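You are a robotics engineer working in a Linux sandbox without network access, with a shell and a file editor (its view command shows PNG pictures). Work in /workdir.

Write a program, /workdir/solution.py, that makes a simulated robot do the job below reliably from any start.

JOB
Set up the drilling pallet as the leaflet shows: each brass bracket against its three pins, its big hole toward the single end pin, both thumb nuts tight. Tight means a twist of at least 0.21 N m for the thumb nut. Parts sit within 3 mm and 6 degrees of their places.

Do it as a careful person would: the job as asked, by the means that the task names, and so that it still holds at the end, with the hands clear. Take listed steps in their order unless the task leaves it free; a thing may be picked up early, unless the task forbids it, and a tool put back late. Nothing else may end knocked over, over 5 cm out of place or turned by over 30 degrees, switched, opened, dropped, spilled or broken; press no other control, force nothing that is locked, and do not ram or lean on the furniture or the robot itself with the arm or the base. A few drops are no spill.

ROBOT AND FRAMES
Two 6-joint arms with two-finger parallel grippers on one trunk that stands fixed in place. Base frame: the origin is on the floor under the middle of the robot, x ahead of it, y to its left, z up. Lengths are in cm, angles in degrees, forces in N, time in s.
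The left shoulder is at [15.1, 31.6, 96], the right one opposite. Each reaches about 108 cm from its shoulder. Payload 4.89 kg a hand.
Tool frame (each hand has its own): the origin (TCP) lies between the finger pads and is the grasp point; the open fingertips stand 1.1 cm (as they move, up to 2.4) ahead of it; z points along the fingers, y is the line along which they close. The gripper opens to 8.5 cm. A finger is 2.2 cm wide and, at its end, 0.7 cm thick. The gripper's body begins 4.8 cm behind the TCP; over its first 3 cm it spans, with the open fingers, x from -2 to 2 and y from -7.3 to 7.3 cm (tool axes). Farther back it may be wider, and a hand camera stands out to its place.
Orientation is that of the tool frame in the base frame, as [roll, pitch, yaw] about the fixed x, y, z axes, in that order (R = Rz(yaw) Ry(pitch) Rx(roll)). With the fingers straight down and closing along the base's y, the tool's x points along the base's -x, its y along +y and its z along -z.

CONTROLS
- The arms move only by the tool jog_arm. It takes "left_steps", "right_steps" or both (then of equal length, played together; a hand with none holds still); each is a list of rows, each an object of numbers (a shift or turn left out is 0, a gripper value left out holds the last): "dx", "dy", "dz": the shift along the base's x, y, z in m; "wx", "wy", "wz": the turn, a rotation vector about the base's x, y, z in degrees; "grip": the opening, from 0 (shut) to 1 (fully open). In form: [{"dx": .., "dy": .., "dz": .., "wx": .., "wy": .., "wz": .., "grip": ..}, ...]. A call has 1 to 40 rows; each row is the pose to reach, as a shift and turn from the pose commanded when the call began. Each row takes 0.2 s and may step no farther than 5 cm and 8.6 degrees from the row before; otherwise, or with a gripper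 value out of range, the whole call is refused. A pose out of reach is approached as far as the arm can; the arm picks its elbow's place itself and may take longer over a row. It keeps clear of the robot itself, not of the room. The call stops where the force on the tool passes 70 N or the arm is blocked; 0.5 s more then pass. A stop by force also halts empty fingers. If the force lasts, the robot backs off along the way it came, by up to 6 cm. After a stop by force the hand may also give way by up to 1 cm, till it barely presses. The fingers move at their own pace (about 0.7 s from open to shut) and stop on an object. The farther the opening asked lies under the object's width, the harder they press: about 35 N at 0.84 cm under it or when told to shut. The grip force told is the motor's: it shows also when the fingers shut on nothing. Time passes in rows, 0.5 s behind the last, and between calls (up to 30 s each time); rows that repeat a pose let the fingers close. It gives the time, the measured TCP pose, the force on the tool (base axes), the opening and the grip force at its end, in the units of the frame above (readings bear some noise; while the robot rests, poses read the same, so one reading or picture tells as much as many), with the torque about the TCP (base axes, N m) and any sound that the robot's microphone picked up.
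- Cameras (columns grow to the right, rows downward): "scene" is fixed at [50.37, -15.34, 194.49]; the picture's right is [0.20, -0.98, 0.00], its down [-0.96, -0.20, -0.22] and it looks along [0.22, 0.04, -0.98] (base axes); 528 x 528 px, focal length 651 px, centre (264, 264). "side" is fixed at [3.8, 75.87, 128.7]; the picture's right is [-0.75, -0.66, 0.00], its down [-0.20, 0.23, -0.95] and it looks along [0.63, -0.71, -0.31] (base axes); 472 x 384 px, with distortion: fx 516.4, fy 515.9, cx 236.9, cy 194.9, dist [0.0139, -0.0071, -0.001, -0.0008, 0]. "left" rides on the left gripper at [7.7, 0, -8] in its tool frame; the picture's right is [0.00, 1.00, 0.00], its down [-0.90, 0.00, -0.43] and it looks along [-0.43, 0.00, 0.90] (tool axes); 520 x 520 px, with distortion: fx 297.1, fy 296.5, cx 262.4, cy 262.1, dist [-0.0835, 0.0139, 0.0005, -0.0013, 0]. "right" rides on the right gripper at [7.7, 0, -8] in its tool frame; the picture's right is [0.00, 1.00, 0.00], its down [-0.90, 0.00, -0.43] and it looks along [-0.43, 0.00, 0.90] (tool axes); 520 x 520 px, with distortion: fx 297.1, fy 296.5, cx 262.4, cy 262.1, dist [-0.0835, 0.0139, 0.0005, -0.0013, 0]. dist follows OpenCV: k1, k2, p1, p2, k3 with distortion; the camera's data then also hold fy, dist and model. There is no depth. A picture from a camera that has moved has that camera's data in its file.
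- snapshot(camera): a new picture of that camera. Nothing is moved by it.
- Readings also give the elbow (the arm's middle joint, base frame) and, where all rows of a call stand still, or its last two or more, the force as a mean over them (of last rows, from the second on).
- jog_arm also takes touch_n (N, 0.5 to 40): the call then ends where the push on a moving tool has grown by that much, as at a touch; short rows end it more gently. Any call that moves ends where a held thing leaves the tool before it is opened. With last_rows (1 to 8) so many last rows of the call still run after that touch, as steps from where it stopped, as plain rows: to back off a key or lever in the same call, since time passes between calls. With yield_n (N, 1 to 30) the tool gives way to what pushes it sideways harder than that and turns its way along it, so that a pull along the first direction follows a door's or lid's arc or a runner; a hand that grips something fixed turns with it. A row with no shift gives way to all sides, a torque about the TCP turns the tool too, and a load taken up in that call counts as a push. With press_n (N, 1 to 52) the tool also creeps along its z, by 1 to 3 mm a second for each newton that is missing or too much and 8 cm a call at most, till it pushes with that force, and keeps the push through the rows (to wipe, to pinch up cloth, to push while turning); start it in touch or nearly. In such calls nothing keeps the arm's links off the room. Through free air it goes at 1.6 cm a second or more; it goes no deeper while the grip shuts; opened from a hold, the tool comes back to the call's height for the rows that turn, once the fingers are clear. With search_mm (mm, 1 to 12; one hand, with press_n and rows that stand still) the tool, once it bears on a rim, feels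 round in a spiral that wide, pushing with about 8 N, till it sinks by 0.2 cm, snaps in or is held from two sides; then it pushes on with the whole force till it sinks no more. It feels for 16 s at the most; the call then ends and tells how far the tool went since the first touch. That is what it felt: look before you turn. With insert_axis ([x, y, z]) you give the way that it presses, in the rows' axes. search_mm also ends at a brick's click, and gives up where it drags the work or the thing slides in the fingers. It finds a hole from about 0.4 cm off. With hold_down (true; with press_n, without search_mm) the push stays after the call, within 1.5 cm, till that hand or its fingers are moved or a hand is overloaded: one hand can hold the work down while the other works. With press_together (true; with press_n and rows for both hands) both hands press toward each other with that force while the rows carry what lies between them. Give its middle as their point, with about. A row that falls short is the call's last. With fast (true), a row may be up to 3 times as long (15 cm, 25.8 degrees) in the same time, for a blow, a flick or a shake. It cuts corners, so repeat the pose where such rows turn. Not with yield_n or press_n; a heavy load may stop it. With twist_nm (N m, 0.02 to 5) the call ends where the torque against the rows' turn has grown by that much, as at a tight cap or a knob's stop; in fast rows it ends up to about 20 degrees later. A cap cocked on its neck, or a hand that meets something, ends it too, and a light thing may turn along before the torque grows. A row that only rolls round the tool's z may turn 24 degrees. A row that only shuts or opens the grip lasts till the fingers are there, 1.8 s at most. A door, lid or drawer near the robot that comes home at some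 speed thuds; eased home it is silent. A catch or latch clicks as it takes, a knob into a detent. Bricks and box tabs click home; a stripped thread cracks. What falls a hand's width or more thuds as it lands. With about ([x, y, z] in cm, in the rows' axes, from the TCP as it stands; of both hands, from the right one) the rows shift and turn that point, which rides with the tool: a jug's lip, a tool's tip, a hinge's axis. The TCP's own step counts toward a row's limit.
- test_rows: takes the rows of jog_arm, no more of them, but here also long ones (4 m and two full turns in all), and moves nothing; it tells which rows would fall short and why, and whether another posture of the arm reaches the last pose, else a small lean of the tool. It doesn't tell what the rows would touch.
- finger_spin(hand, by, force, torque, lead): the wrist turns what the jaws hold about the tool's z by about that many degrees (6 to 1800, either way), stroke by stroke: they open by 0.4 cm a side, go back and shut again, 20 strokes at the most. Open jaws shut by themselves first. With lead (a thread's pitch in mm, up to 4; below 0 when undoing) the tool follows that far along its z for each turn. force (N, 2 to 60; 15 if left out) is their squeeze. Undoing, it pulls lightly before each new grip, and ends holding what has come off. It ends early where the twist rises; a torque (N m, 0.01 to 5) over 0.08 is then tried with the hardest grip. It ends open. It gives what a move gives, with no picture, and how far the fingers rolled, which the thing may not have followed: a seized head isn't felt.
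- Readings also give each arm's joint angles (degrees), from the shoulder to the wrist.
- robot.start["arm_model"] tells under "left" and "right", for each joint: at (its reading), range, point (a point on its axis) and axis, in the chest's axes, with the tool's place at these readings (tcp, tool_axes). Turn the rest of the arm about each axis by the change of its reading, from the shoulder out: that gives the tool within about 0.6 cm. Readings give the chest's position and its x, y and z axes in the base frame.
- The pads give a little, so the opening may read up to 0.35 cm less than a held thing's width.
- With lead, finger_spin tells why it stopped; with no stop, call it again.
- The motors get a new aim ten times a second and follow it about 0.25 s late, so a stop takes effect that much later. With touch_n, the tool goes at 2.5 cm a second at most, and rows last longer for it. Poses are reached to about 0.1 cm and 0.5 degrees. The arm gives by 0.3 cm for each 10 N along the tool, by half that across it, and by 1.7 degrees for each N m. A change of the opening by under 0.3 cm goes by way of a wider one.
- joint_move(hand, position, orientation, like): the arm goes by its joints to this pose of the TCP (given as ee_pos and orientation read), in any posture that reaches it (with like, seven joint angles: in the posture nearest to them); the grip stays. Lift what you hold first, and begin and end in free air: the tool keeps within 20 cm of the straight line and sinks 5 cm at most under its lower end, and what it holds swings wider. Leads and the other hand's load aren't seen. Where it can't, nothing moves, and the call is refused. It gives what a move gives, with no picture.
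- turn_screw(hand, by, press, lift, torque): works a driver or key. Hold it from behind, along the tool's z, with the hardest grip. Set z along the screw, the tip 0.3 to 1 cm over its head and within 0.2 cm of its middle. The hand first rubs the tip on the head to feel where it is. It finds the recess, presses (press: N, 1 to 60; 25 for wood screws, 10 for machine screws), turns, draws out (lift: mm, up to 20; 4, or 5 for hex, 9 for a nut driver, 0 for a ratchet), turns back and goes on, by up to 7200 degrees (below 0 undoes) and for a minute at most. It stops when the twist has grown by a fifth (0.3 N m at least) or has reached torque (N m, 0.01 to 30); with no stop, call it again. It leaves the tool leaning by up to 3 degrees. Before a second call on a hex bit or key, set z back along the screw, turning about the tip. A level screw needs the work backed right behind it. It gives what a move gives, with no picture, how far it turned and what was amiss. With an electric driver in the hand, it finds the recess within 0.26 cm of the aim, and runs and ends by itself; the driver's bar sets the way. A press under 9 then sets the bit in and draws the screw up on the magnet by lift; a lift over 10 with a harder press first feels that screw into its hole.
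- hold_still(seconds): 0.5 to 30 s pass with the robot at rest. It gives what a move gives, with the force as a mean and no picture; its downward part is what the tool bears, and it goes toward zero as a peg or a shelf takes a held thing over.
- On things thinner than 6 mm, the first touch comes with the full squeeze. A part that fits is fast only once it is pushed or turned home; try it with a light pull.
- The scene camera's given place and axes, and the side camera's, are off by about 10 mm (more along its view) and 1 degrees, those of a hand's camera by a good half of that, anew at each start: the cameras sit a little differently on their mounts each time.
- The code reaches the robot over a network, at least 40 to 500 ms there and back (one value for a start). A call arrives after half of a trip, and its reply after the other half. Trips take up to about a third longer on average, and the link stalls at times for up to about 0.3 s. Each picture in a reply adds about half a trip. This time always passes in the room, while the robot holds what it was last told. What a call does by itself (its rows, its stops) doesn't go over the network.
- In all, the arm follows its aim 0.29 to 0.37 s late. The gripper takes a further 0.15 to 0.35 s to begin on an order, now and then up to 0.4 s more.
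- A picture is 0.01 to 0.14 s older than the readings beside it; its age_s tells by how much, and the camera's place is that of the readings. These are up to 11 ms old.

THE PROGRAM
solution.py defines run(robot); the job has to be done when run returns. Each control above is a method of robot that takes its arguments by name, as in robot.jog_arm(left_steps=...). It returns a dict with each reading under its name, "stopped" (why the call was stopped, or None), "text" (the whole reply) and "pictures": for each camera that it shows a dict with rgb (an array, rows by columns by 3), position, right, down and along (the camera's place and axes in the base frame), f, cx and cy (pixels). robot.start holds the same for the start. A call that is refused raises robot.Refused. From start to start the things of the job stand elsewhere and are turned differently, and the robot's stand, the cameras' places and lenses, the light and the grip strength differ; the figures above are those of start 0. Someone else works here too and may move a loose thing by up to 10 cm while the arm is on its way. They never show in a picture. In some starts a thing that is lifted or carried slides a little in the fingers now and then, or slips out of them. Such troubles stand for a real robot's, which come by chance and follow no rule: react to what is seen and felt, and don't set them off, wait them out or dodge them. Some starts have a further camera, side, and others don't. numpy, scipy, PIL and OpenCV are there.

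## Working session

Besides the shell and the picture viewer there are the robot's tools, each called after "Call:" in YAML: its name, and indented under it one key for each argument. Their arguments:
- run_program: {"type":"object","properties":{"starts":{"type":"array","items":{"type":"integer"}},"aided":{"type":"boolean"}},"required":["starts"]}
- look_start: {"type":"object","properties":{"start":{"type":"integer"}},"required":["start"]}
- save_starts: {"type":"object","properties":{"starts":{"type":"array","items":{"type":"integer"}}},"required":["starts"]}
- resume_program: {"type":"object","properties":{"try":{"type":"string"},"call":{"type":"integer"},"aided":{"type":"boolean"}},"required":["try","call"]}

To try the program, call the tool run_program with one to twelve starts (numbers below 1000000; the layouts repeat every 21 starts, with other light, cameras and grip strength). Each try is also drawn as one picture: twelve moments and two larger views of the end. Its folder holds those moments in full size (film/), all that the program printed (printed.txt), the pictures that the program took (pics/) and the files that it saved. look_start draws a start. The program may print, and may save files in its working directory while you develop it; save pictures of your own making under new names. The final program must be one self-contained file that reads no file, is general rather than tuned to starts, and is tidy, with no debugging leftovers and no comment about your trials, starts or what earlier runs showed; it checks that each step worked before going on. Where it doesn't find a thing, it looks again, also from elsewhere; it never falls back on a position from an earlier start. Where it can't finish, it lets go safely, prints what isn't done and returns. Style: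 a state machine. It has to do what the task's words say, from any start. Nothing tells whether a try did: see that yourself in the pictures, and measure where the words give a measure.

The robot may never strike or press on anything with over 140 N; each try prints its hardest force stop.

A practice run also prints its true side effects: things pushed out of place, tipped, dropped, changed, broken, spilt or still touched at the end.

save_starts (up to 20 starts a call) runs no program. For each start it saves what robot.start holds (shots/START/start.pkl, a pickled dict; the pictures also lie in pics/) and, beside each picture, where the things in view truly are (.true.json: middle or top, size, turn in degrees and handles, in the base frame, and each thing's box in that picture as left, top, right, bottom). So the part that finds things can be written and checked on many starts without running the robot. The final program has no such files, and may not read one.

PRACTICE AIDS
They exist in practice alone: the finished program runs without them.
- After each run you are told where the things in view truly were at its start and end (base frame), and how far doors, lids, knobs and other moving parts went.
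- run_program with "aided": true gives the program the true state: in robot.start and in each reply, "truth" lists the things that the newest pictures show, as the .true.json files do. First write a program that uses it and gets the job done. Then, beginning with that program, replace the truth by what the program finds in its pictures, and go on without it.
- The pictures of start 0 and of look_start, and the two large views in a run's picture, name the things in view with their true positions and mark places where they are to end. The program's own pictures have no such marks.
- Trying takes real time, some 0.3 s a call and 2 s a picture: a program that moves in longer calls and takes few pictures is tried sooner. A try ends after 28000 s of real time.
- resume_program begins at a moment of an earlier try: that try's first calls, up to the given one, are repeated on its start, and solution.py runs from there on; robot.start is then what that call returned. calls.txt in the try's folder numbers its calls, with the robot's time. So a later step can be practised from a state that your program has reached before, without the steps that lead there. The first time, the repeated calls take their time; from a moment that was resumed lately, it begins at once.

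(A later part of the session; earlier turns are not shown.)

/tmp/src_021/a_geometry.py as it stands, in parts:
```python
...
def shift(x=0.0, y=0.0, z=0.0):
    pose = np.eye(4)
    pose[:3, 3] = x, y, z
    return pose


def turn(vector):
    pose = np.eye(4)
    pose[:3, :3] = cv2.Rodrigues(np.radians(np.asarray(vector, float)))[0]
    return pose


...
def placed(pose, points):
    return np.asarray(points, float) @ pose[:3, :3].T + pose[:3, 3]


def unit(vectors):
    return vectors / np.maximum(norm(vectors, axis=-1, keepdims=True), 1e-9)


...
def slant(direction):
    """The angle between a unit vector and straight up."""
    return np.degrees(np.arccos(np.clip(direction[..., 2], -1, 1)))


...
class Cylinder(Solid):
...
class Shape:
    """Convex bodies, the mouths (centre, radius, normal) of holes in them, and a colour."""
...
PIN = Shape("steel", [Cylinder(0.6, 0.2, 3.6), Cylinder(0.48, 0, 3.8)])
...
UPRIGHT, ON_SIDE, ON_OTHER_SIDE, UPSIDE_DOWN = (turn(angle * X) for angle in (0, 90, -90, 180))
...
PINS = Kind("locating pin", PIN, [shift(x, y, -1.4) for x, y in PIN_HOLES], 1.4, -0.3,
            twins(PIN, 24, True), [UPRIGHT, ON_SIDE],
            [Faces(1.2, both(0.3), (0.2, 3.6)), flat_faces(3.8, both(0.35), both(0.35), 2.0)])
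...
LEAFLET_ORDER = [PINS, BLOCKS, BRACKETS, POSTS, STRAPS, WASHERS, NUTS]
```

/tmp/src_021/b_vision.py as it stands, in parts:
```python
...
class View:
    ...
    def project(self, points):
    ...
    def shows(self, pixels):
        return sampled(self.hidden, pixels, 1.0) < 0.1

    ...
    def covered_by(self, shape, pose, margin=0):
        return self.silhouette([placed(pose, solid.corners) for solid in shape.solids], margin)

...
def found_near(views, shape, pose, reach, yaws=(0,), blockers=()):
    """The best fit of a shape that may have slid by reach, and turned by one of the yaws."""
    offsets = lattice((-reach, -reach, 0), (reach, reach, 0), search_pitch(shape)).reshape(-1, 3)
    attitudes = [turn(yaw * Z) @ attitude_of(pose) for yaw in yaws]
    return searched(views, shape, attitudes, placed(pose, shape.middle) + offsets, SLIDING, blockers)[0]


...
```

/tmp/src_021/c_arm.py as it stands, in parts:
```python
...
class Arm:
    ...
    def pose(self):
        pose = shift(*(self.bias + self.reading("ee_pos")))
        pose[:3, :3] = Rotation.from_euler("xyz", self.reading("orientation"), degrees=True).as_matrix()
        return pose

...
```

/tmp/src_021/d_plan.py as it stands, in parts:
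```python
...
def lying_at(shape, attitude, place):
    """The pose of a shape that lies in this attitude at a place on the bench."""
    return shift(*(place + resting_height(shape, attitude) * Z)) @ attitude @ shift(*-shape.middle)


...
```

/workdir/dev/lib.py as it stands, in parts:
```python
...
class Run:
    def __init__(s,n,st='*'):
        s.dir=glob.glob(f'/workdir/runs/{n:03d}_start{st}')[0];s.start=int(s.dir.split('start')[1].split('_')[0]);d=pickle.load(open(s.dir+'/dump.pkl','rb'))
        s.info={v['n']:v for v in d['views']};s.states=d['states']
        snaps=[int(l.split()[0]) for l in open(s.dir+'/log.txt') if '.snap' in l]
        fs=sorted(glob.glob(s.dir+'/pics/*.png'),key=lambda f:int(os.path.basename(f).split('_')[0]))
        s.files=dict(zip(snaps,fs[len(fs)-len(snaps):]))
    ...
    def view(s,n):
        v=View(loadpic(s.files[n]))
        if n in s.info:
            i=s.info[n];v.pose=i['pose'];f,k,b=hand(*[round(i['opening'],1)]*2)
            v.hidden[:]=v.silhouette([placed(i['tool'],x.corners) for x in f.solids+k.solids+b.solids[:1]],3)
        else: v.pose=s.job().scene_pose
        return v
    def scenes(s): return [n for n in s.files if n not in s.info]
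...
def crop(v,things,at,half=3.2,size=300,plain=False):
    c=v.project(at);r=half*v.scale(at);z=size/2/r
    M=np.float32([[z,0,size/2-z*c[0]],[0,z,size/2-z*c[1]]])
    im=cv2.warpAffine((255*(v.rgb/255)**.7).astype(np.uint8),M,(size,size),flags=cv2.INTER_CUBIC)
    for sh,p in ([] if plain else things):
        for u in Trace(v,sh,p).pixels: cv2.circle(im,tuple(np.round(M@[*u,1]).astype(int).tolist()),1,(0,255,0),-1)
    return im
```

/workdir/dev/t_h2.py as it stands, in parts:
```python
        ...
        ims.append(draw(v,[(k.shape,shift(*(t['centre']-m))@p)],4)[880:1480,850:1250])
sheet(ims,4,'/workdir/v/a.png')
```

```bash
cd /workdir; dev/sp 21; dev/tr 21 21 | head -50; grep -a '^21:[0-3]5' /tmp/mem.txt
```

```text
021_start16 .25:900/7 .25:900/7 .25:376/5! .36:180/4 .25:0/2! G-0.04 | .25:900/7 .25:900/7 .25:391/5! .36:0/2! G-0.04 |
021_start18 .25:900/7 .25:900/7 .25:375/5! .36:0/2! G-0.07 | .25:900/7 .25:900/7 .25:375/5! .36:0/2! G-0.07 |
021_start21
021_start22 .25:900/7 .25:900/7 .25:388/5! .36:0/2! G-0.01 | .25:900/7 .25:900/7 .25:375/5! .36:0/2! G-0.03 |
021_start24 .25:900/7 .25:900/7 .25:381/5! .36:1/2! G-0.04 | .25:900/7 .25:900/7 .25:380/5! .36:1/2! G-0.06 |
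021_start34 .25:900/7 .25:900/7 .25:362/5! .36:0/2! G-0.06 | .25:900/7 .25:900/7 .25:378/5! .36:0/2! G-0.05 |
021_start36 .25:900/7 .25:900/7 .25:374/5! .36:180/3 .25:0/2! G-0.10 | .25:900/7 .25:900/7 .25:384/5! .36:0/2! G-0.08 |
021_start38 .25:900/7 .25:900/7 .25:369/5! .36:1/2! G-0.08 | .25:900/7 .25:900/7 .25:353/5! .36:0/2! G-0.07 |
40 !! TROUBLE the right arm was stopped in row 20 (right hand): the held thing left the tool
50 spot [ 92.7 -34.3  75.0] 2 thumb nut <(92.7,-34.1,74.0 y-0.0 t0.0) e0.70 S0.70>
54 spot [ 67.5 -21.2  75.0] 2 rest block <(67.6,-21.0,74.0 y43.2 t0.0) e0.74 S0.73>
56 spot [ 88.5 -42.2  75.0] 2 thumb nut <(88.5,-42.0,74.0 y-0.0 t0.0) e0.69 S0.69>
62 inspected locating pin <(85.4,-21.2,74.8 y-90.3 t0.0) e0.28 S0.28> 0.22
62 inspected locating pin <(86.8,-23.1,74.8 y-90.3 t0.0) e0.28 S0.28> 0.44
68 stray [ 89.4 -20.5  76.2] locating pin <(91.3,-18.6,76.8 y42.1 t90.0) e0.77 S0.77> [ 92.6 -20.0  76.8]
68 CARRY locating pin 8.08 (91.3,-18.6,76.8 y42.1 t90.0) right False 1.20 lean 180.0 180.0
85 spot [71.4 -3.22 75.0] 2 locating pin <(69.9,-4.68,74.6 y121.8 t90.0) e0.50 S0.50>
87 spot [71.4 -3.22 75.0] 3 locating pin <(69.8,-4.37,74.6 y120.1 t90.0) e0.52 S0.52>
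91 spot [ 92.7 -34.3  75.0] 2 thumb nut <(92.6,-34.2,74.0 y-0.0 t0.0) e0.73 S0.73>
91 spot [ 67.6  -21.2  75.0] 2 rest block <(67.5,-21.0,74.0 y43.6 t0.0) e0.67 S0.64>
91 spot [ 88.5 -42.2  75.0] 2 thumb nut <(88.6,-42.0,74.0 y-0.0 t0.0) e0.84 S0.84>
93 stray [71.4 -3.22 75.0] locating pin <(70.0,-4.40,73.8 y-15.4 t54.4) e0.46 S0.46> [71.4 -3.76 74.9]
99 stray [ 89.4 -20.5  76.2] locating pin <(85.5,-21.5,76.0 y2.7 t23.1) e0.42 S0.42> [ 84.8 -21.4  77.8 ]
105 stray [89.5 -2.51 76.2] locating pin <(87.3,0.11,76.2 y-0.0 t3.2) e0.38 S0.38> [87.3  0.2  78.1]
117 stray [ 89.4 -11.5  74.0] locating pin <(89.4,-7.82,76.2 y0.0 t0.0) e0.45 S0.45> [89.4 -7.82 78.1]
123 stray [ 73.4 -11.5  74.0] locating pin <(69.8,-4.38,74.6 y120.3 t90.0) e0.60 S0.60> [71.5 -3.42 74.6]
129 stray [ 89.4 -27.5  74.0] locating pin <(85.5,-26.8,75.4 y89.7 t90.0) e0.36 S0.36> [ 87.4 -26.9   75.4]
135 stray [89.4  4.49 74.0] locating pin <(91.2,0.46,75.9 y36.0 t40.3) e0.32 S0.32> [92.1 -0.41 77.4]
141 stray [105.4 -11.5  74.0] locating pin <(108.2,-18.6,74.6 y-0.5 t90.0) e0.49 S0.49> [108.2 -20.5  74.6]
147 stray [ 73.4 -27.5  74.0] locating pin <(66.8,-22.1,75.6 y160.9 t46.0) e0.27 S0.27> [ 67.7 -21.1   76.9]
159 stray [105.4 -27.5  74.0] locating pin <(108.3,-17.3,74.6 y1.4 t90.0) e0.53 S0.53> [108.3 -19.2  74.6]
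166 stray [105.4   4.49  74.0] locating pin <(107.7,-3.88,76.1 y173.7 t75.3) e0.38 S0.38> [107.9  -2.05  76.5]
173 stray [ 89.4 -43.5  74.0] locating pin <(99.4,-48.4,74.2 y0.0 t29.3) e0.39 S0.39> [ 98.5 -48.2  75.9]
185 stray [ 73.4 -43.5  74.0] locating pin <(67.8,-48.4,74.0 y83.3 t54.9) e0.43 S0.43> [ 69.4 -48.2  75.0]
197 stray [105.4 -43.5  74.0] locating pin <(96.0,-48.3,74.6 y88.9 t90.0) e0.33 S0.33> [ 97.9 -48.3  74.6]
204 CARRY locating pin 8.78 (69.8,-4.38,74.6 y120.3 t90.0) right True 1.20 lean 140.0 130.0
210 !! TROUBLE the fingers missed the locating pin
220 spot [ 92.7 -34.3  75.0] 2 thumb nut <(92.7,-34.1,74.0 y-0.0 t0.0) e0.65 S0.65>
224 spot [ 67.5 -21.0  75.0] 2 rest block <(67.6,-21.0,74.0 y43.0 t0.0) e0.75 S0.73>
226 spot [ 88.5 -42.2  75.0] 2 thumb nut <(88.5,-42.0,74.0 y-0.0 t0.0) e0.64 S0.64>
232 inspected locating pin <(85.2,-21.5,74.8 y-90.3 t0.0) e0.28 S0.28> 0.23
238 stray [ 89.4 -20.5  76.2] locating pin <(85.6,-21.5,76.1 y3.2 t26.9) e0.30 S0.30> [ 84.7 -21.3  77.8]
238 stray [89.5 -2.51 76.2] locating pin <(87.4,0.31,76.2 y0.0 t0.0) e0.56 S0.56> [87.4  0.31 78.1]
243 CARRY locating pin 0.52 (87.4,0.31,76.2 y0.0 t0.0) left False 1.20 lean 175.0 175.0
245 aim <e0.34 S0.34> 0.52
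248 !! TROUBLE the fingers missed the locating pin
259 spot [ 92.7 -34.3  75.0] 2 thumb nut <(92.8,-34.1,74.0 y-0.0 t0.0) e0.65 S0.65>
259 spot [ 88.5 -42.2  75.0] 2 thumb nut <(88.6,-42.0,74.0 y-0.0 t0.0) e0.64 S0.64>
265 inspected locating pin <(91.3,-23.5,74.8 y-90.3 t0.0) e0.27 S0.27> 0.40
271 stray [ 89.4 -20.5  76.2] locating pin <(85.5,-26.9,75.4 y89.5 t90.0) e0.44 S0.44> [ 87.4 -27.0  75.4]
271 stray [89.5 -2.51 76.2] locating pin <(87.3,0.26,76.2 y0.0 t0.0) e0.46 S0.46> [87.3  0.26 78.1]
281 stray [ 89.4 -11.5  74.0] locating pin <(89.5,-7.75,76.2 y-0.1 t3.4) e0.43 S0.43> [89.5 -7.86 78.1]
287 stray [ 73.4 -11.5  74.0] locating pin <(75.9,-0.50,74.6 y43.4 t90.0) e0.50 S0.50> [77.2 -1.88 74.6]
293 stray [ 89.4 -27.5  74.0] locating pin <(84.6,-26.8,76.1 y83.7 t111.5) e0.36 S0.36> [ 86.4 -26.8  75.4]
299 stray [89.4  4.49 74.0] locating pin <(87.2,0.24,76.3 y0.2 t6.5) e0.46 S0.46> [87.3  0.42 78.2 ]
305 stray [105.4 -11.5  74.0] locating pin <(108.2,-19.1,74.6 y0.9 t90.0) e0.53 S0.53> [108.2 -21.0  74.6]
317 stray [73.4  4.49 74.0] locating pin <(78.0,-3.25,74.0 y7.4 t45.0) e0.49 S0.49> [77.3 -2.08 75.3]
323 stray [105.4 -27.5  74.0] locating pin <(108.0,-17.4,75.1 y2.3 t90.0) e0.53 S0.53> [108.1 -19.3  75.1]
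21:05:04 Mem: 3984 2433 1405 13 371 1551 6.81 3.34 1.58 11/164 11966
21:15:04 Mem: 3984 2466 1417 13 327 1518 0.48 1.47 1.54 1/160 12088
21:25:05 Mem: 3984 2481 1429 13 303 1503 0.21 0.60 1.06 2/160 12210
21:35:05 Mem: 3984 2254 1688 13 271 1730 0.58 0.49 0.76 1/158 12333
```

```bash
cd /workdir; dev/lg 21 21 68 93 210 | grep -v snap; dev/lg 21 21 203 213 200; cd dev; cat > t_x.py <<'EOF'
from lib import *
r=Run(21,21);ims=[]
P=lying_at(PIN,turn(120.3*Z)@ON_SIDE,np.array([71.5,-3.42,74]))
for n in r.info:
    if not 74<n<212: continue
    v=r.view(n);at=np.array([71.5,-3.4,74.6])
    if v.shows(v.project(at)[None])[0] and norm(v.eye-at)<32:
        im=crop(v,[],at,4,250);c=cv2.drawMarker(im,(125,125),(0,255,0),0,8);cv2.putText(im,str(n),(5,20),0,.6,(255,0,0),2);ims.append(im)
print(len(ims));ims=ims[:12]+ims[-3:] if len(ims)>15 else ims
ims+=[0*ims[0]]*(-len(ims)%5)
Image.fromarray(np.vstack([np.hstack(ims[i:i+5]) for i in range(0,len(ims),5)])).save('/workdir/v/a.png')
EOF
python3 t_x.py
```

```text
 68 232s inspected locating pin <(93.56,-1.86,74.86 y89.7 t0.0) e0.22 h0.00 c0.99 v0.75 S0.22> 0.35
 68 232s inspected locating pin <(91.57,-0.08,74.86 y89.7 t0.0) e0.19 h0.00 c1.00 v0.73 S0.19> 0.43
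 68 232s inspected locating pin <(87.29,-0.05,74.86 y89.7 t0.0) e0.20 h0.00 c1.00 v0.71 S0.20> 0.38
 68 232s    cpu 7.11
 68 232s stray [ 89.44 -20.51  76.26] locating pin <(91.33,-18.66,76.86 y42.1 t90.0) e0.77 h0.00 c1.00 v1.00 S0.77> [ 92.61 -20.07  76.86]
 68 232s    cpu 7.09
 68 232s CARRY locating pin 8.08 (91.33,-18.66,76.86 y42.1 t90.0) right False 1.20 (69.85,-4.46,74.66 y-41.6 t90.0) tool (93.89,-21.50,78.81 y132.1 t180.0) (73.16,-2.55,76.61 y-150.0 t180.0)
 68 232s    cpu 43.75
 69 269s   .jog_ r 25  [93.99 -21.54 83.84] F [0.10 0.20 -0.30] T [0.00 0.01 0.01] o 2.03  
 70 269s aim <(91.38,-18.57,76.86 y23.9 t90.0) e0.82 h0.00 c1.00 v1.00 S0.82> 0.11
 71 272s   .jog_ r 10 {touch_n: 6} [93.89 -21.37 80.38] F [0.50 -0.40 1.50] T [-0.01 0.02 -0.01] o 2.03  
 72 275s   .jog_ r 6 {touch_n: 6} [93.92 -21.43 78.80] F [0.30 0.40 0.00] T [-0.03 0.00 0.00] o 2.03  
 73 276s   .jog_ r 1  [93.91 -21.43 78.79] F [-0.60 -0.30 -0.30] T [-0.02 -0.01 0.02] o 1.18  
 74 278s   .jog_ r 5 {touch_n: 12} [93.94 -21.41 80.25] F [0.20 -0.30 -0.70] T [0.03 0.00 0.02] o 1.18  
 75 283s   .jog_ r 18  [73.18 -2.60 80.12] F [-0.50 0.20 -0.80] T [-0.02 -0.05 -0.01] o 1.18  
 76 286s   .jog_ r 11 {touch_n: 6} [73.14 -2.57 76.56] F [1.50 0.00 0.50] T [0.03 -0.03 -0.01] o 1.18 ST 11 : touch
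 77 288s   .jog_ r 1  [73.14 -2.57 76.56] F [-0.40 -1.00 0.20] T [-0.01 0.02 -0.01] o 1.57  
 78 290s   .jog_ r 4  [73.20 -2.48 81.53] F [0.50 1.40 -0.10] T [0.01 0.00 -0.03] o 1.57  
 79 290s set down <(69.81,-4.54,74.66 y-41.7 t90.0) e0.62 h0.00 c0.91 v1.00 S0.62> 0.10
 80 294s   .jog_ r 16  [41.84 -46.09 100.02] F [0.20 -0.50 0.00] T [-0.01 -0.02 0.00] o 1.57  
 81 294s spot [71.41 -3.22 75.06] 0 None <(0.00,0.00,0.00 y0.0 t0.0) e0.00 h0.00 c0.00 v0.00 S0.00>
 82 300s   .jog_ r 14  [73.32 -1.84 92.98] F [-0.20 -1.00 -0.20] T [0.01 0.01 0.03] o 8.48  
 83 300s spot [71.41 -3.22 75.06] 1 None <(0.00,0.00,0.00 y0.0 t0.0) e0.00 h0.00 c0.00 v0.00 S0.00>
 84 305s   .jog_ r 12  [70.71 -0.57 87.23] F [1.00 -0.90 -0.10] T [-0.03 0.02 0.01] o 8.51  
 85 305s spot [71.41 -3.22 75.06] 2 locating pin <(69.93,-4.68,74.66 y121.8 t90.0) e0.50 h0.00 c0.92 v1.00 S0.50>
 86 312s   .jog_ r 12  [73.98 -2.09 87.08] F [0.00 0.10 -0.50] T [-0.03 -0.03 0.02] o 8.49  
 87 312s spot [71.41 -3.22 75.06] 3 locating pin <(69.86,-4.37,74.66 y120.1 t90.0) e0.52 h0.00 c0.90 v1.00 S0.52>
 87 312s spot [ 92.75 -34.32  75.06] 0 None <(0.00,0.00,0.00 y0.0 t0.0) e0.00 h0.00 c0.00 v0.00 S0.00>
 88 320s   .jog_ r 10  [92.16 -36.56 93.15] F [0.20 -0.30 -0.30] T [-0.02 -0.01 0.00] o 8.51  
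 89 320s spot [ 92.75 -34.32  75.06] 1 None <(0.00,0.00,0.00 y0.0 t0.0) e0.00 h0.00 c0.00 v0.00 S0.00>
 90 325s   .jog_ r 16  [92.22 -37.12 87.08] F [0.30 0.30 0.50] T [0.00 -0.01 0.01] o 8.51  
 91 325s spot [ 92.75 -34.32  75.06] 2 thumb nut <(92.68,-34.22,74.06 y-0.0 t0.0) e0.73 h0.59 c0.88 v1.00 S0.73>
 91 325s spot [ 67.6  -21.25  75.06] 2 rest block <(67.59,-21.06,74.06 y43.6 t0.0) e0.67 h0.58 c0.74 v1.00 S0.64>
 91 325s spot [ 88.53 -42.21  75.06] 2 thumb nut <(88.63,-42.00,74.06 y-0.0 t0.0) e0.84 h0.82 c0.88 v1.00 S0.84>
 92 336s   .jog_ r 10  [71.48 -7.52 89.72] F [0.30 0.00 -0.60] T [0.01 0.05 0.05] o 8.51  
 93 336s stray [71.41 -3.22 75.06] locating pin <(70.09,-4.40,73.83 y-15.4 t54.4) e0.46 h0.00 c0.83 v1.00 S0.46> [71.49 -3.76 74.94]
203 730s   .jog_ l 9  [99.14 22.89 87.16] F [-0.60 0.60 -0.10] T [0.05 0.02 0.02] o 8.51  
204 730s   .snap left
204 730s stray [105.49  20.49  74.06] locating pin <(97.92,19.59,77.94 y15.9 t135.1) e0.32 h0.00 c0.18 v0.90 S0.17> [97.86 18.25 76.59]
204 730s    cpu 132.66
204 730s CARRY locating pin 8.78 (69.88,-4.38,74.66 y120.3 t90.0) right True 1.20 (91.63,-23.34,74.86 y89.7 t0.0) tool (69.48,-4.61,76.74 y-149.7 t140.0) (91.61,-25.43,79.13 y89.7 t130.0)
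204 730s    cpu 5.65
205 745s   .jog_ l 15  [42.11 45.94 99.95] F [-0.40 -0.50 -0.20] T [-0.04 -0.01 0.03] o 8.51  
206 749s   .jog_ r 13  [69.42 -4.64 81.78] F [0.30 -0.10 -0.30] T [0.00 0.03 0.01] o 2.01  
207 749s   .snap right
207 749s aim <(72.69,-2.70,74.66 y31.9 t90.0) e0.65 h0.00 c0.75 v1.00 S0.62> 0.53
208 752s   .jog_ r 10 {touch_n: 6} [69.13 -4.90 78.18] F [0.10 -0.40 -0.40] T [-0.02 0.02 0.03] o 2.01  
209 754s   .jog_ r 5 {touch_n: 6} [69.06 -4.86 76.82] F [0.10 0.00 -0.10] T [0.00 0.03 0.02] o 2.01  
210 756s   .jog_ r 1  [69.03 -4.87 76.73] F [0.10 0.20 -0.70] T [0.00 -0.01 0.01] o 0.00  
210 756s !! TROUBLE the fingers missed the locating pin
211 757s   .jog_ r 1  [69.02 -4.87 76.72] F [-0.10 0.40 1.00] T [0.00 0.02 -0.03] o 0.41  
212 759s   .jog_ r 4  [69.02 -4.88 81.80] F [-0.20 0.00 -0.10] T [-0.01 -0.01 0.00] o 0.41  
213 763s   .jog_ r 13  [41.91 -45.96 100.04] F [0.70 -0.70 -0.30] T [0.03 0.05 0.01] o 0.41  
18Traceback (most recent call last):
  File "/workdir/dev/t_x.py", line 11, in <module>
    Image.fromarray(np.vstack([np.hstack(ims[i:i+5]) for i in range(0,len(ims),5)])).save('/workdir/v/a.png')
    ^^^^^
NameError: name 'Image' is not defined. Did you mean: 'ndimage'?
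```

View /workdir/v/a.png

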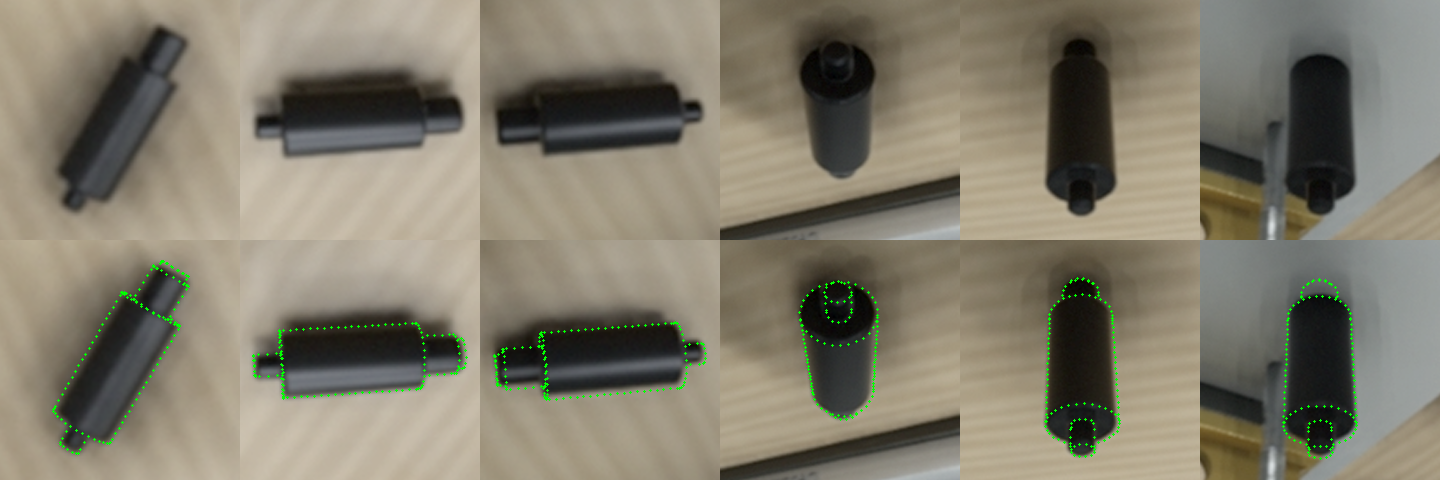

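```bash
cd /workdir/dev; cat >> lib.py <<'EOF'
def sheet(ims,cols=5):
    ims=list(ims)+[0*ims[0]]*(-len(ims)%cols)
    cv2.imwrite('/workdir/v/a.png',np.vstack([np.hstack(ims[i:i+cols]) for i in range(0,len(ims),cols)])[...,::-1])
def label(im,t):
    cv2.putText(im,str(t),(4,16),0,.5,(255,0,0),2);return im
EOF
sed -i '$d' t_x.py; echo 'sheet(ims)' >> t_x.py; python3 t_x.py
```

```text
18
```

View /workdir/v/a.png

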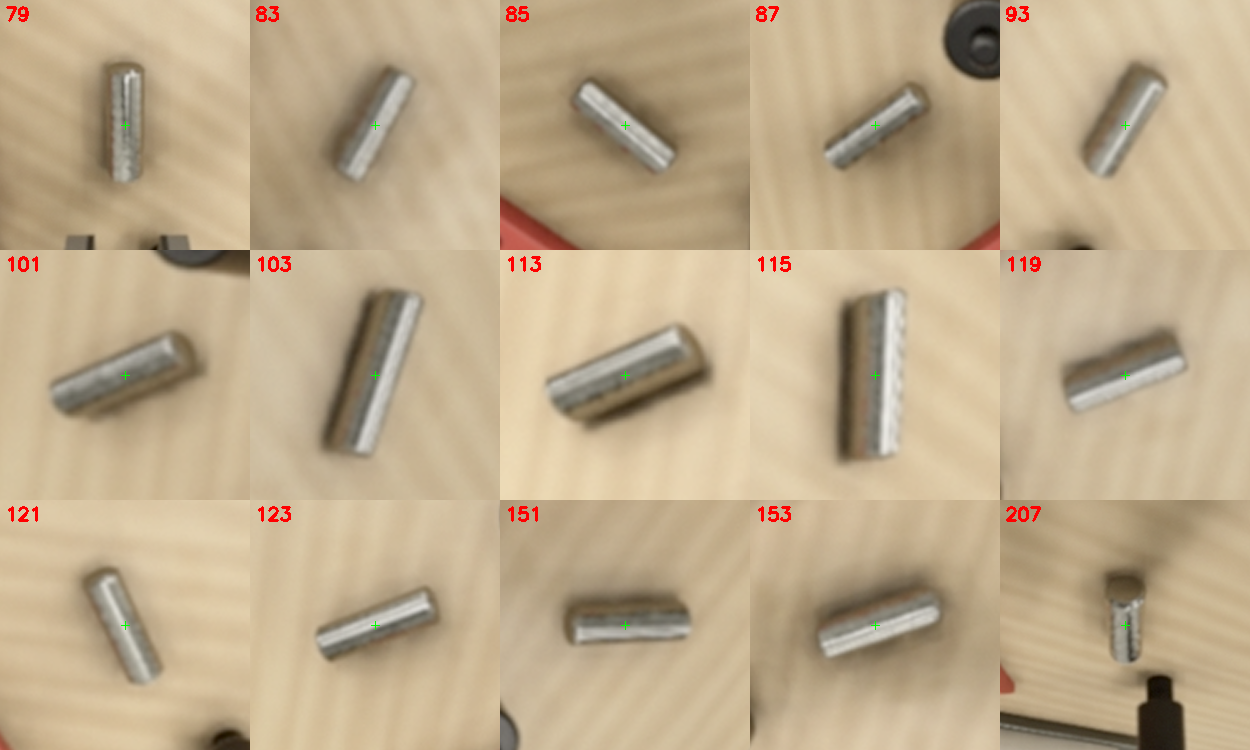

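```bash
cd /workdir/dev; grep -a -e 'spot.*locating pin.*t90' -e 'CARRY locating pin.*74\.[56].* t90' -e 'aim.*,74\.[567][0-9] .*t90.0' ../runs/01[2-6]_*/log.txt | sed 's/..\/runs\///; s/\/log.txt//; s/ h0.00//; s/tool.*t\([0-9.]*\)) (.*t\([0-9.]*\))/\1 \2/' | cut -c1-150 | head -40; cat > t_x.py <<'EOF'
from lib import *
r=Run(21,21);ims=[]
P=lying_at(PIN,turn(120.3*Z)@ON_SIDE,np.array([71.52,-3.42,74.06]));at=placed(P,PIN.middle)
for n in (83,85,87,123,207):
    v=r.view(n);ims.append(label(crop(v,[(PIN,P)],at,2.8,300),n))
Q=found_near([v],PIN,P,.5).pose;ims.append(label(crop(v,[(PIN,Q)],at,2.8,300),'aim'))
for n in (234,236,238):
    v=r.view(n);F=shift(87.4,.31,76.26);ims.append(label(crop(v,[(PIN,F)],placed(F,PIN.middle),3.5,300),n))
v=r.view(303);F=lying_at(PIN,ON_SIDE,np.array([108.25,-21,74.06]));ims.append(label(crop(v,[(PIN,F)],placed(F,PIN.middle),3.5,300),303))
sheet(ims)
EOF
python3 t_x.py
```

```text
012_start13: 36 124s spot [88.1  34.45 75.02] 3 locating pin <(88.93,35.35,74.62 y87.1 t90.0) e0.29 c0.64 v1.00 S0.25>
012_start13: 38 133s spot [88.1  34.45 75.02] 3 locating pin <(88.94,35.13,74.62 y90.8 t90.0) e0.22 c0.74 v1.00 S0.21>
012_start13: 42 153s spot [94.25 33.78 75.02] 3 locating pin <(92.20,34.97,74.62 y75.0 t90.0) e0.33 c0.65 v1.00 S0.29>
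012_start13: 44 163s spot [94.25 33.78 75.02] 3 locating pin <(92.20,34.96,74.62 y75.4 t90.0) e0.30 c0.70 v1.00 S0.27>
013_start13: 46 120s spot [88.26 34.48 75.01] 2 locating pin <(88.82,34.48,74.61 y114.0 t90.0) e0.30 c0.87 v1.00 S0.30>
013_start13: 48 126s spot [88.26 34.48 75.01] 3 locating pin <(88.55,34.87,74.61 y93.1 t90.0) e0.30 c0.90 v1.00 S0.30>
013_start13: 52 138s spot [94.23 33.77 75.01] 3 locating pin <(92.01,35.18,74.61 y70.3 t90.0) e0.34 c0.87 v1.00 S0.34>
013_start13: 54 143s spot [94.23 33.77 75.01] 3 locating pin <(92.38,34.91,74.61 y76.3 t90.0) e0.31 c0.89 v1.00 S0.31>
013_start13: 58 152s spot [74.47 34.33 75.01] 3 locating pin <(67.90,32.12,74.61 y100.0 t90.0) e0.31 c0.77 v1.00 S0.30>
013_start13: 60 159s spot [74.47 34.33 75.01] 3 locating pin <(78.50,34.91,74.61 y55.7 t90.0) e0.25 c0.64 v1.00 S0.22>
013_start13:114 296s spot [88.16 34.45 75.01] 2 locating pin <(88.12,34.64,74.61 y97.4 t90.0) e0.21 c0.61 v1.00 S0.18>
013_start13:116 301s spot [88.16 34.45 75.01] 3 locating pin <(88.39,34.64,74.61 y99.0 t90.0) e0.21 c0.58 v1.00 S0.18>
013_start13:122 319s spot [94.32 33.76 75.01] 3 locating pin <(92.58,33.42,74.61 y110.4 t90.0) e0.28 c0.74 v1.00 S0.27>
013_start13:126 328s spot [74.47 34.33 75.01] 3 locating pin <(74.47,33.76,74.61 y93.1 t90.0) e0.34 c0.44 v1.00 S0.25>
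013_start13:128 334s spot [74.47 34.33 75.01] 3 locating pin <(76.24,39.13,74.61 y9.6 t90.0) e0.28 c0.56 v1.00 S0.23>
013_start13:150 401s spot [88.07 34.45 75.01] 2 locating pin <(88.32,35.31,74.61 y85.8 t90.0) e0.26 c0.85 v1.00 S0.26>
013_start13:152 408s spot [88.07 34.45 75.01] 3 locating pin <(88.29,35.14,74.61 y89.6 t90.0) e0.28 c0.88 v1.00 S0.28>
013_start13:162 429s spot [74.47 34.33 75.01] 3 locating pin <(76.02,34.07,74.61 y93.5 t90.0) e0.41 c0.65 v1.00 S0.37>
013_start13:164 436s spot [74.47 34.33 75.01] 3 locating pin <(76.02,34.07,74.61 y93.5 t90.0) e0.41 c0.65 v1.00 S0.37>
013_start13:185 504s spot [88.26 34.48 75.01] 2 locating pin <(88.24,35.15,74.61 y89.8 t90.0) e0.31 c0.83 v1.00 S0.31>
013_start13:187 510s spot [88.26 34.48 75.01] 3 locating pin <(88.19,35.11,74.61 y91.2 t90.0) e0.33 c0.89 v1.00 S0.33>
013_start13:191 520s spot [94.32 33.76 75.01] 3 locating pin <(92.43,34.59,74.61 y82.4 t90.0) e0.23 c0.78 v1.00 S0.23>
013_start13:197 534s spot [74.47 34.33 75.01] 3 locating pin <(76.24,34.19,74.61 y88.4 t90.0) e0.32 c0.65 v1.00 S0.28>
013_start13:199 542s spot [74.47 34.33 75.01] 3 locating pin <(67.31,32.62,74.61 y99.4 t90.0) e0.30 c0.60 v1.00 S0.26>
013_start13:221 612s spot [ 78.25 -31.71  75.01] 2 locating pin <(77.49,-33.61,74.61 y154.9 t90.0) e0.78 c0.85 v1.00 S0.78>
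013_start13:226 629s spot [88.26 34.48 75.01] 2 locating pin <(86.89,37.75,74.61 y-0.6 t90.0) e0.26 c0.56 v1.00 S0.21>
013_start13:228 634s spot [88.26 34.48 75.01] 3 locating pin <(88.60,35.21,74.61 y87.9 t90.0) e0.22 c0.76 v1.00 S0.22>
013_start13:232 645s spot [94.32 33.76 75.01] 3 locating pin <(92.53,36.70,74.61 y38.2 t90.0) e0.32 c0.74 v1.00 S0.31>
013_start13:234 648s spot [94.32 33.76 75.01] 3 locating pin <(92.20,35.38,74.61 y60.4 t90.0) e0.32 c0.71 v1.00 S0.30>
013_start13:238 657s spot [74.47 34.33 75.01] 3 locating pin <(76.30,39.25,74.61 y8.6 t90.0) e0.40 c0.61 v1.00 S0.34>
013_start13:240 662s spot [74.47 34.33 75.01] 3 locating pin <(76.35,39.26,74.61 y9.3 t90.0) e0.47 c0.65 v1.00 S0.42>
013_start13:240 662s CARRY locating pin right 14.09 False 1.20 (77.49,-33.61,74.61 y154.9 t90.0) (71.49,-6.51,74.01 y150.0 t0.0) 135.0 135.0
013_start13:243 674s aim <(79.09,-30.21,74.61 y82.5 t90.0) e0.70 c0.81 v1.00 S0.70> 0.06
013_start13:272 755s spot [88.26 34.48 75.01] 2 locating pin <(88.10,35.12,74.61 y90.0 t90.0) e0.30 c0.84 v1.00 S0.30>
013_start13:274 762s spot [88.26 34.48 75.01] 3 locating pin <(88.11,35.11,74.61 y90.6 t90.0) e0.35 c0.89 v1.00 S0.35>
013_start13:280 776s spot [94.32 33.76 75.01] 3 locating pin <(91.96,34.97,74.61 y71.1 t90.0) e0.24 c0.86 v1.00 S0.24>
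013_start13:284 785s spot [74.47 34.33 75.01] 3 locating pin <(76.64,33.82,74.61 y96.1 t90.0) e0.38 c0.76 v1.00 S0.37>
013_start13:286 793s spot [74.47 34.33 75.01] 3 locating pin <(76.64,33.82,74.61 y96.1 t90.0) e0.38 c0.76 v1.00 S0.37>
015_start8:129 322s CARRY locating pin 11.55 (84.15,-29.67,76.72 y172.7 t87.7) right False 3.80 (72.44,-4.14,74.59 y30.0 t90.0) 135.0 180.0
015_start8:147 380s spot [71.33 -2.54 74.99] 2 locating pin <(70.38,-0.89,74.59 y29.9 t90.0) e0.61 c0.97 v1.00 S0.61>
```

View /workdir/v/a.png

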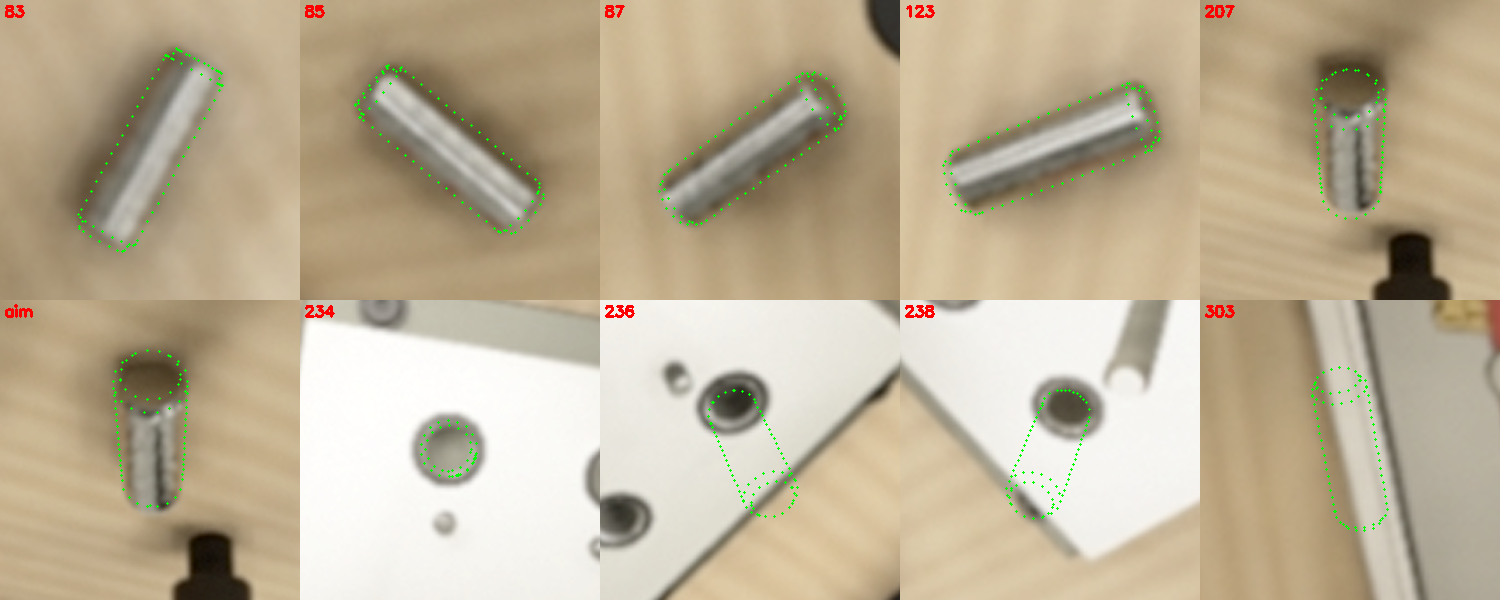

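```bash
cd /workdir/dev; cat > t_gleam.py <<'EOF'
from lib import *
cv2.setNumThreads(1)
def gleam(pose,r,h,e):
    s=Shape("steel",[Cylinder(r,e,3.8-e,*h*pose[2,:2])]);s.middle=PIN.middle;return s
def P(x,y,z,yaw): return shift(x,y,z)@turn(yaw*Z)@ON_SIDE
cases=[(21,21,P(69.88,-4.38,74.66,120.3),79,207),(21,21,P(75.95,-.45,74.66,43.4),214,330),(13,13,P(77.49,-33.61,74.61,154.9),216,243),(15,8,P(70.38,-.89,74.59,29.9),141,165)]
data=[]
for run,st,p,a,b in cases:
    r=Run(run,st);at=placed(p,PIN.middle);vs=[]
    for n in r.info:
        if a<=n<=b and norm(r.info[n]['pose'][:3,3]-at)<33 and slant(unit(r.info[n]['pose'][:3,3]-at))<62:
            v=r.view(n)
            if v.shows(v.project(placed(p,PIN.corners))).all(): vs.append((n,v))
    vs=vs[:5]+vs[5:][-2:]
    data.append((p,vs));print(run,st,[n for n,v in vs])
for par in [None,(.43,.22,.1),(.43,.22,.05),(.4,.25,.1),(.46,.18,.1),(.38,.22,.15)]:
    print(par)
    for p,vs in data:
        sh=gleam(p,*par) if par else PIN
        f=found_near([v for n,v in vs],sh,p,.5,(-5,0,5));m=placed(f.pose,PIN.middle)
        one=[found_near([v],sh,f.pose,.5) for n,v in vs]
        print('  ',np.round(m[:2],2),f'{f.score:.2f} |',*[f"{o.score:.2f}/{(placed(o.pose,PIN.middle)-m)@p[:3,2]:+.2f}" for o in one])
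EOF
python3 t_gleam.py
cat > t_change.py <<'EOF'
from lib import *
import re
K={k.name:k for k in LEAFLET_ORDER}
def change(a,b):
    d=cv2.GaussianBlur(np.log(b.rgb+20)-np.log(a.rgb+20),(0,0),.8)
    return abs(d-np.median(d,(0,1))).max(2)
ims=[]
for run,st in [(21,21),(21,22),(21,34),(16,12),(15,2),(15,5),(15,6),(15,8),(14,17)]:
    r=Run(run,st);sc=r.scenes();a=r.view(sc[0]);out=[];C={}
    for l in open(r.dir+'/log.txt'):
        m=re.match(r' *(\d+) \d+s stray \[.*?\] (.*?) <.*S(0\.\d+)> \[(.*)\]',l)
        if not m or float(m[3])<.4: continue
        n=max(s for s in sc if s<=int(m[1]))
        if n not in C: C[n]=change(a,r.view(n))
        mid=np.array(m[4].split(),float);k=K[m[2]]
        mask=a.covered_by(Shape('x',[Cylinder(.6 if k is PINS else .9,-.2,.2)]),shift(*mid))
        out.append(f"{k.name[:2]}{m[3][1:]}:{np.percentile(C[n][mask],70):.2f}")
    print(run,st,'noise',[round(float(np.percentile(c,70)),3) for c in list(C.values())[:2]],*out[:26])
    if C and len(ims)<3: ims.append(np.dstack([(list(C.values())[0]*800).clip(0,255).astype(np.uint8)]*3))
sheet(ims,3)
EOF
python3 t_change.py
```

```text
21 21 [79, 83, 85, 87, 93, 153, 207]
21 21 [234, 236, 238, 245, 267, 315, 317]
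13 13 [219, 221, 243]
15 8 [141, 145, 147, 149, 163]
None
   [71.5  -3.57] 0.42 | 0.64/+0.00 0.51/+0.03 0.55/+0.12 0.81/+0.11 0.67/-0.02 0.41/-0.08 0.64/-0.43
   [77.35 -1.76] 0.45 | 0.46/-0.00 0.66/+0.15 0.55/-0.01 0.59/+0.04 0.46/-0.02 0.39/-0.04 0.62/-0.03
   [ 78.27 -31.9 ] 0.76 | 0.75/+0.07 0.83/+0.02 0.73/-0.22
   [71.35 -2.52] 0.47 | 0.64/+0.01 0.53/-0.09 0.84/+0.01 0.65/+0.00 0.02/-0.51
(0.43, 0.22, 0.1)
   [71.35 -3.48] 0.58 | 0.73/-0.09 0.69/+0.04 0.77/-0.01 0.75/+0.29 0.77/-0.11 0.76/+0.01 0.81/-0.47
   [77.28 -1.73] 0.58 | 0.78/-0.06 0.65/+0.43 0.56/+0.29 0.64/+0.05 0.74/-0.07 0.62/+0.04 0.79/-0.06
   [ 78.3  -31.73] 0.54 | 0.79/-0.21 0.81/+0.04 0.79/-0.03
   [71.27 -2.54] 0.57 | 0.81/+0.08 0.72/+0.00 0.64/-0.13 0.82/+0.01 0.02/-0.70
(0.43, 0.22, 0.05)
   [71.34 -3.49] 0.60 | 0.78/-0.02 0.71/+0.05 0.81/+0.02 0.75/+0.32 0.78/-0.04 0.76/-0.02 0.61/-0.78
   [77.29 -1.75] 0.58 | 0.73/-0.06 0.68/+0.36 0.54/+0.27 0.66/-0.02 0.75/-0.06 0.56/+0.01 0.81/-0.05
   [ 78.17 -32.01] 0.54 | 0.75/+0.03 0.60/+0.39 0.76/-0.04
   [71.26 -2.53] 0.57 | 0.84/+0.12 0.73/-0.02 0.73/-0.06 0.78/+0.07 0.02/-0.69
(0.4, 0.25, 0.1)
   [71.35 -3.46] 0.62 | 0.76/-0.11 0.79/+0.02 0.84/-0.04 0.56/+0.33 0.78/-0.14 0.77/+0.00 0.66/-0.35
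   [77.3  -1.73] 0.60 | 0.78/-0.06 0.68/+0.45 0.59/+0.30 0.68/+0.01 0.72/-0.06 0.68/+0.03 0.67/+0.10
   [ 78.35 -31.69] 0.64 | 0.78/-0.27 0.82/+0.01 0.61/-0.11
   [71.26 -2.56] 0.52 | 0.83/+0.04 0.62/+0.02 0.84/-0.20 0.65/+0.41 0.01/-0.12
(0.46, 0.18, 0.1)
   [71.34 -3.49] 0.58 | 0.69/-0.05 0.67/+0.05 0.60/+0.04 0.78/+0.31 0.55/-0.06 0.77/+0.02 0.61/-0.71
   [77.26 -1.74] 0.58 | 0.78/-0.05 0.58/+0.40 0.57/+0.27 0.71/-0.00 0.69/+0.02 0.73/+0.04 0.76/-0.04
   [ 78.31 -31.8 ] 0.53 | 0.67/-0.18 0.70/+0.14 0.74/+0.09
   [71.27 -2.55] 0.58 | 0.80/+0.05 0.83/+0.01 0.86/-0.09 0.82/-0.00 0.02/-0.67
(0.38, 0.22, 0.15)
   [71.4  -3.42] 0.62 | 0.79/+0.05 0.73/-0.09 0.79/-0.17 0.62/+0.28 0.59/+0.14 0.62/-0.03 0.64/+0.11
   [77.28 -1.68] 0.57 | 0.65/-0.04 0.70/+0.50 0.61/+0.11 0.72/+0.16 0.70/-0.05 0.65/+0.06 0.74/-0.01
   [ 78.24 -31.91] 0.63 | 0.84/+0.09 0.78/-0.04 0.67/+0.03
   [71.19 -2.63] 0.52 | 0.65/-0.07 0.67/+0.03 0.95/+0.11 0.86/+0.01 0.01/+0.42
21 21 noise [0.007, 0.007] lo.77:0.46 lo.46:0.46 lo.42:0.01 lo.45:0.00 lo.60:0.43 lo.49:0.00 lo.53:0.00 lo.43:0.01 lo.56:0.00 lo.44:0.01 lo.46:0.00 lo.43:0.00 lo.50:0.56 lo.46:0.00 lo.53:0.01 lo.49:0.56 lo.53:0.00 lo.47:0.00 lo.41:0.01 th.75:0.01 lo.51:0.04 lo.43:0.01 lo.48:0.05 lo.42:0.04 lo.65:0.55
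21 22 noise []
21 34 noise []
16 12 noise []
15 2 noise [0.007, 0.007] re.79:0.67 br.77:0.53 wa.77:1.47 wa.84:1.44 wa.81:0.90
15 5 noise [0.007, 0.007] re.73:1.44 br.74:0.39 he.59:1.43 st.88:0.69 st.76:1.11 th.53:0.47
15 6 noise [0.006, 0.007] br.77:0.74 he.82:1.86
15 8 noise [0.007, 0.007] lo.94:0.64 lo.70:0.49 lo.49:0.02 lo.91:0.76 he.58:1.81 wa.88:1.54
14 17 noise [0.007, 0.01] th.42:0.02 th.43:0.01 br.51:1.25 th.45:0.01 th.49:0.01 th.64:0.27 br.50:1.22 th.44:0.01 th.54:0.50 br.49:1.20 th.74:0.27 br.45:1.20 br.50:1.21 th.60:0.27 br.49:1.21 th.43:0.02 th.43:0.00 th.50:0.50 br.52:1.20 th.68:0.26 th.44:0.01 th.49:0.51
```

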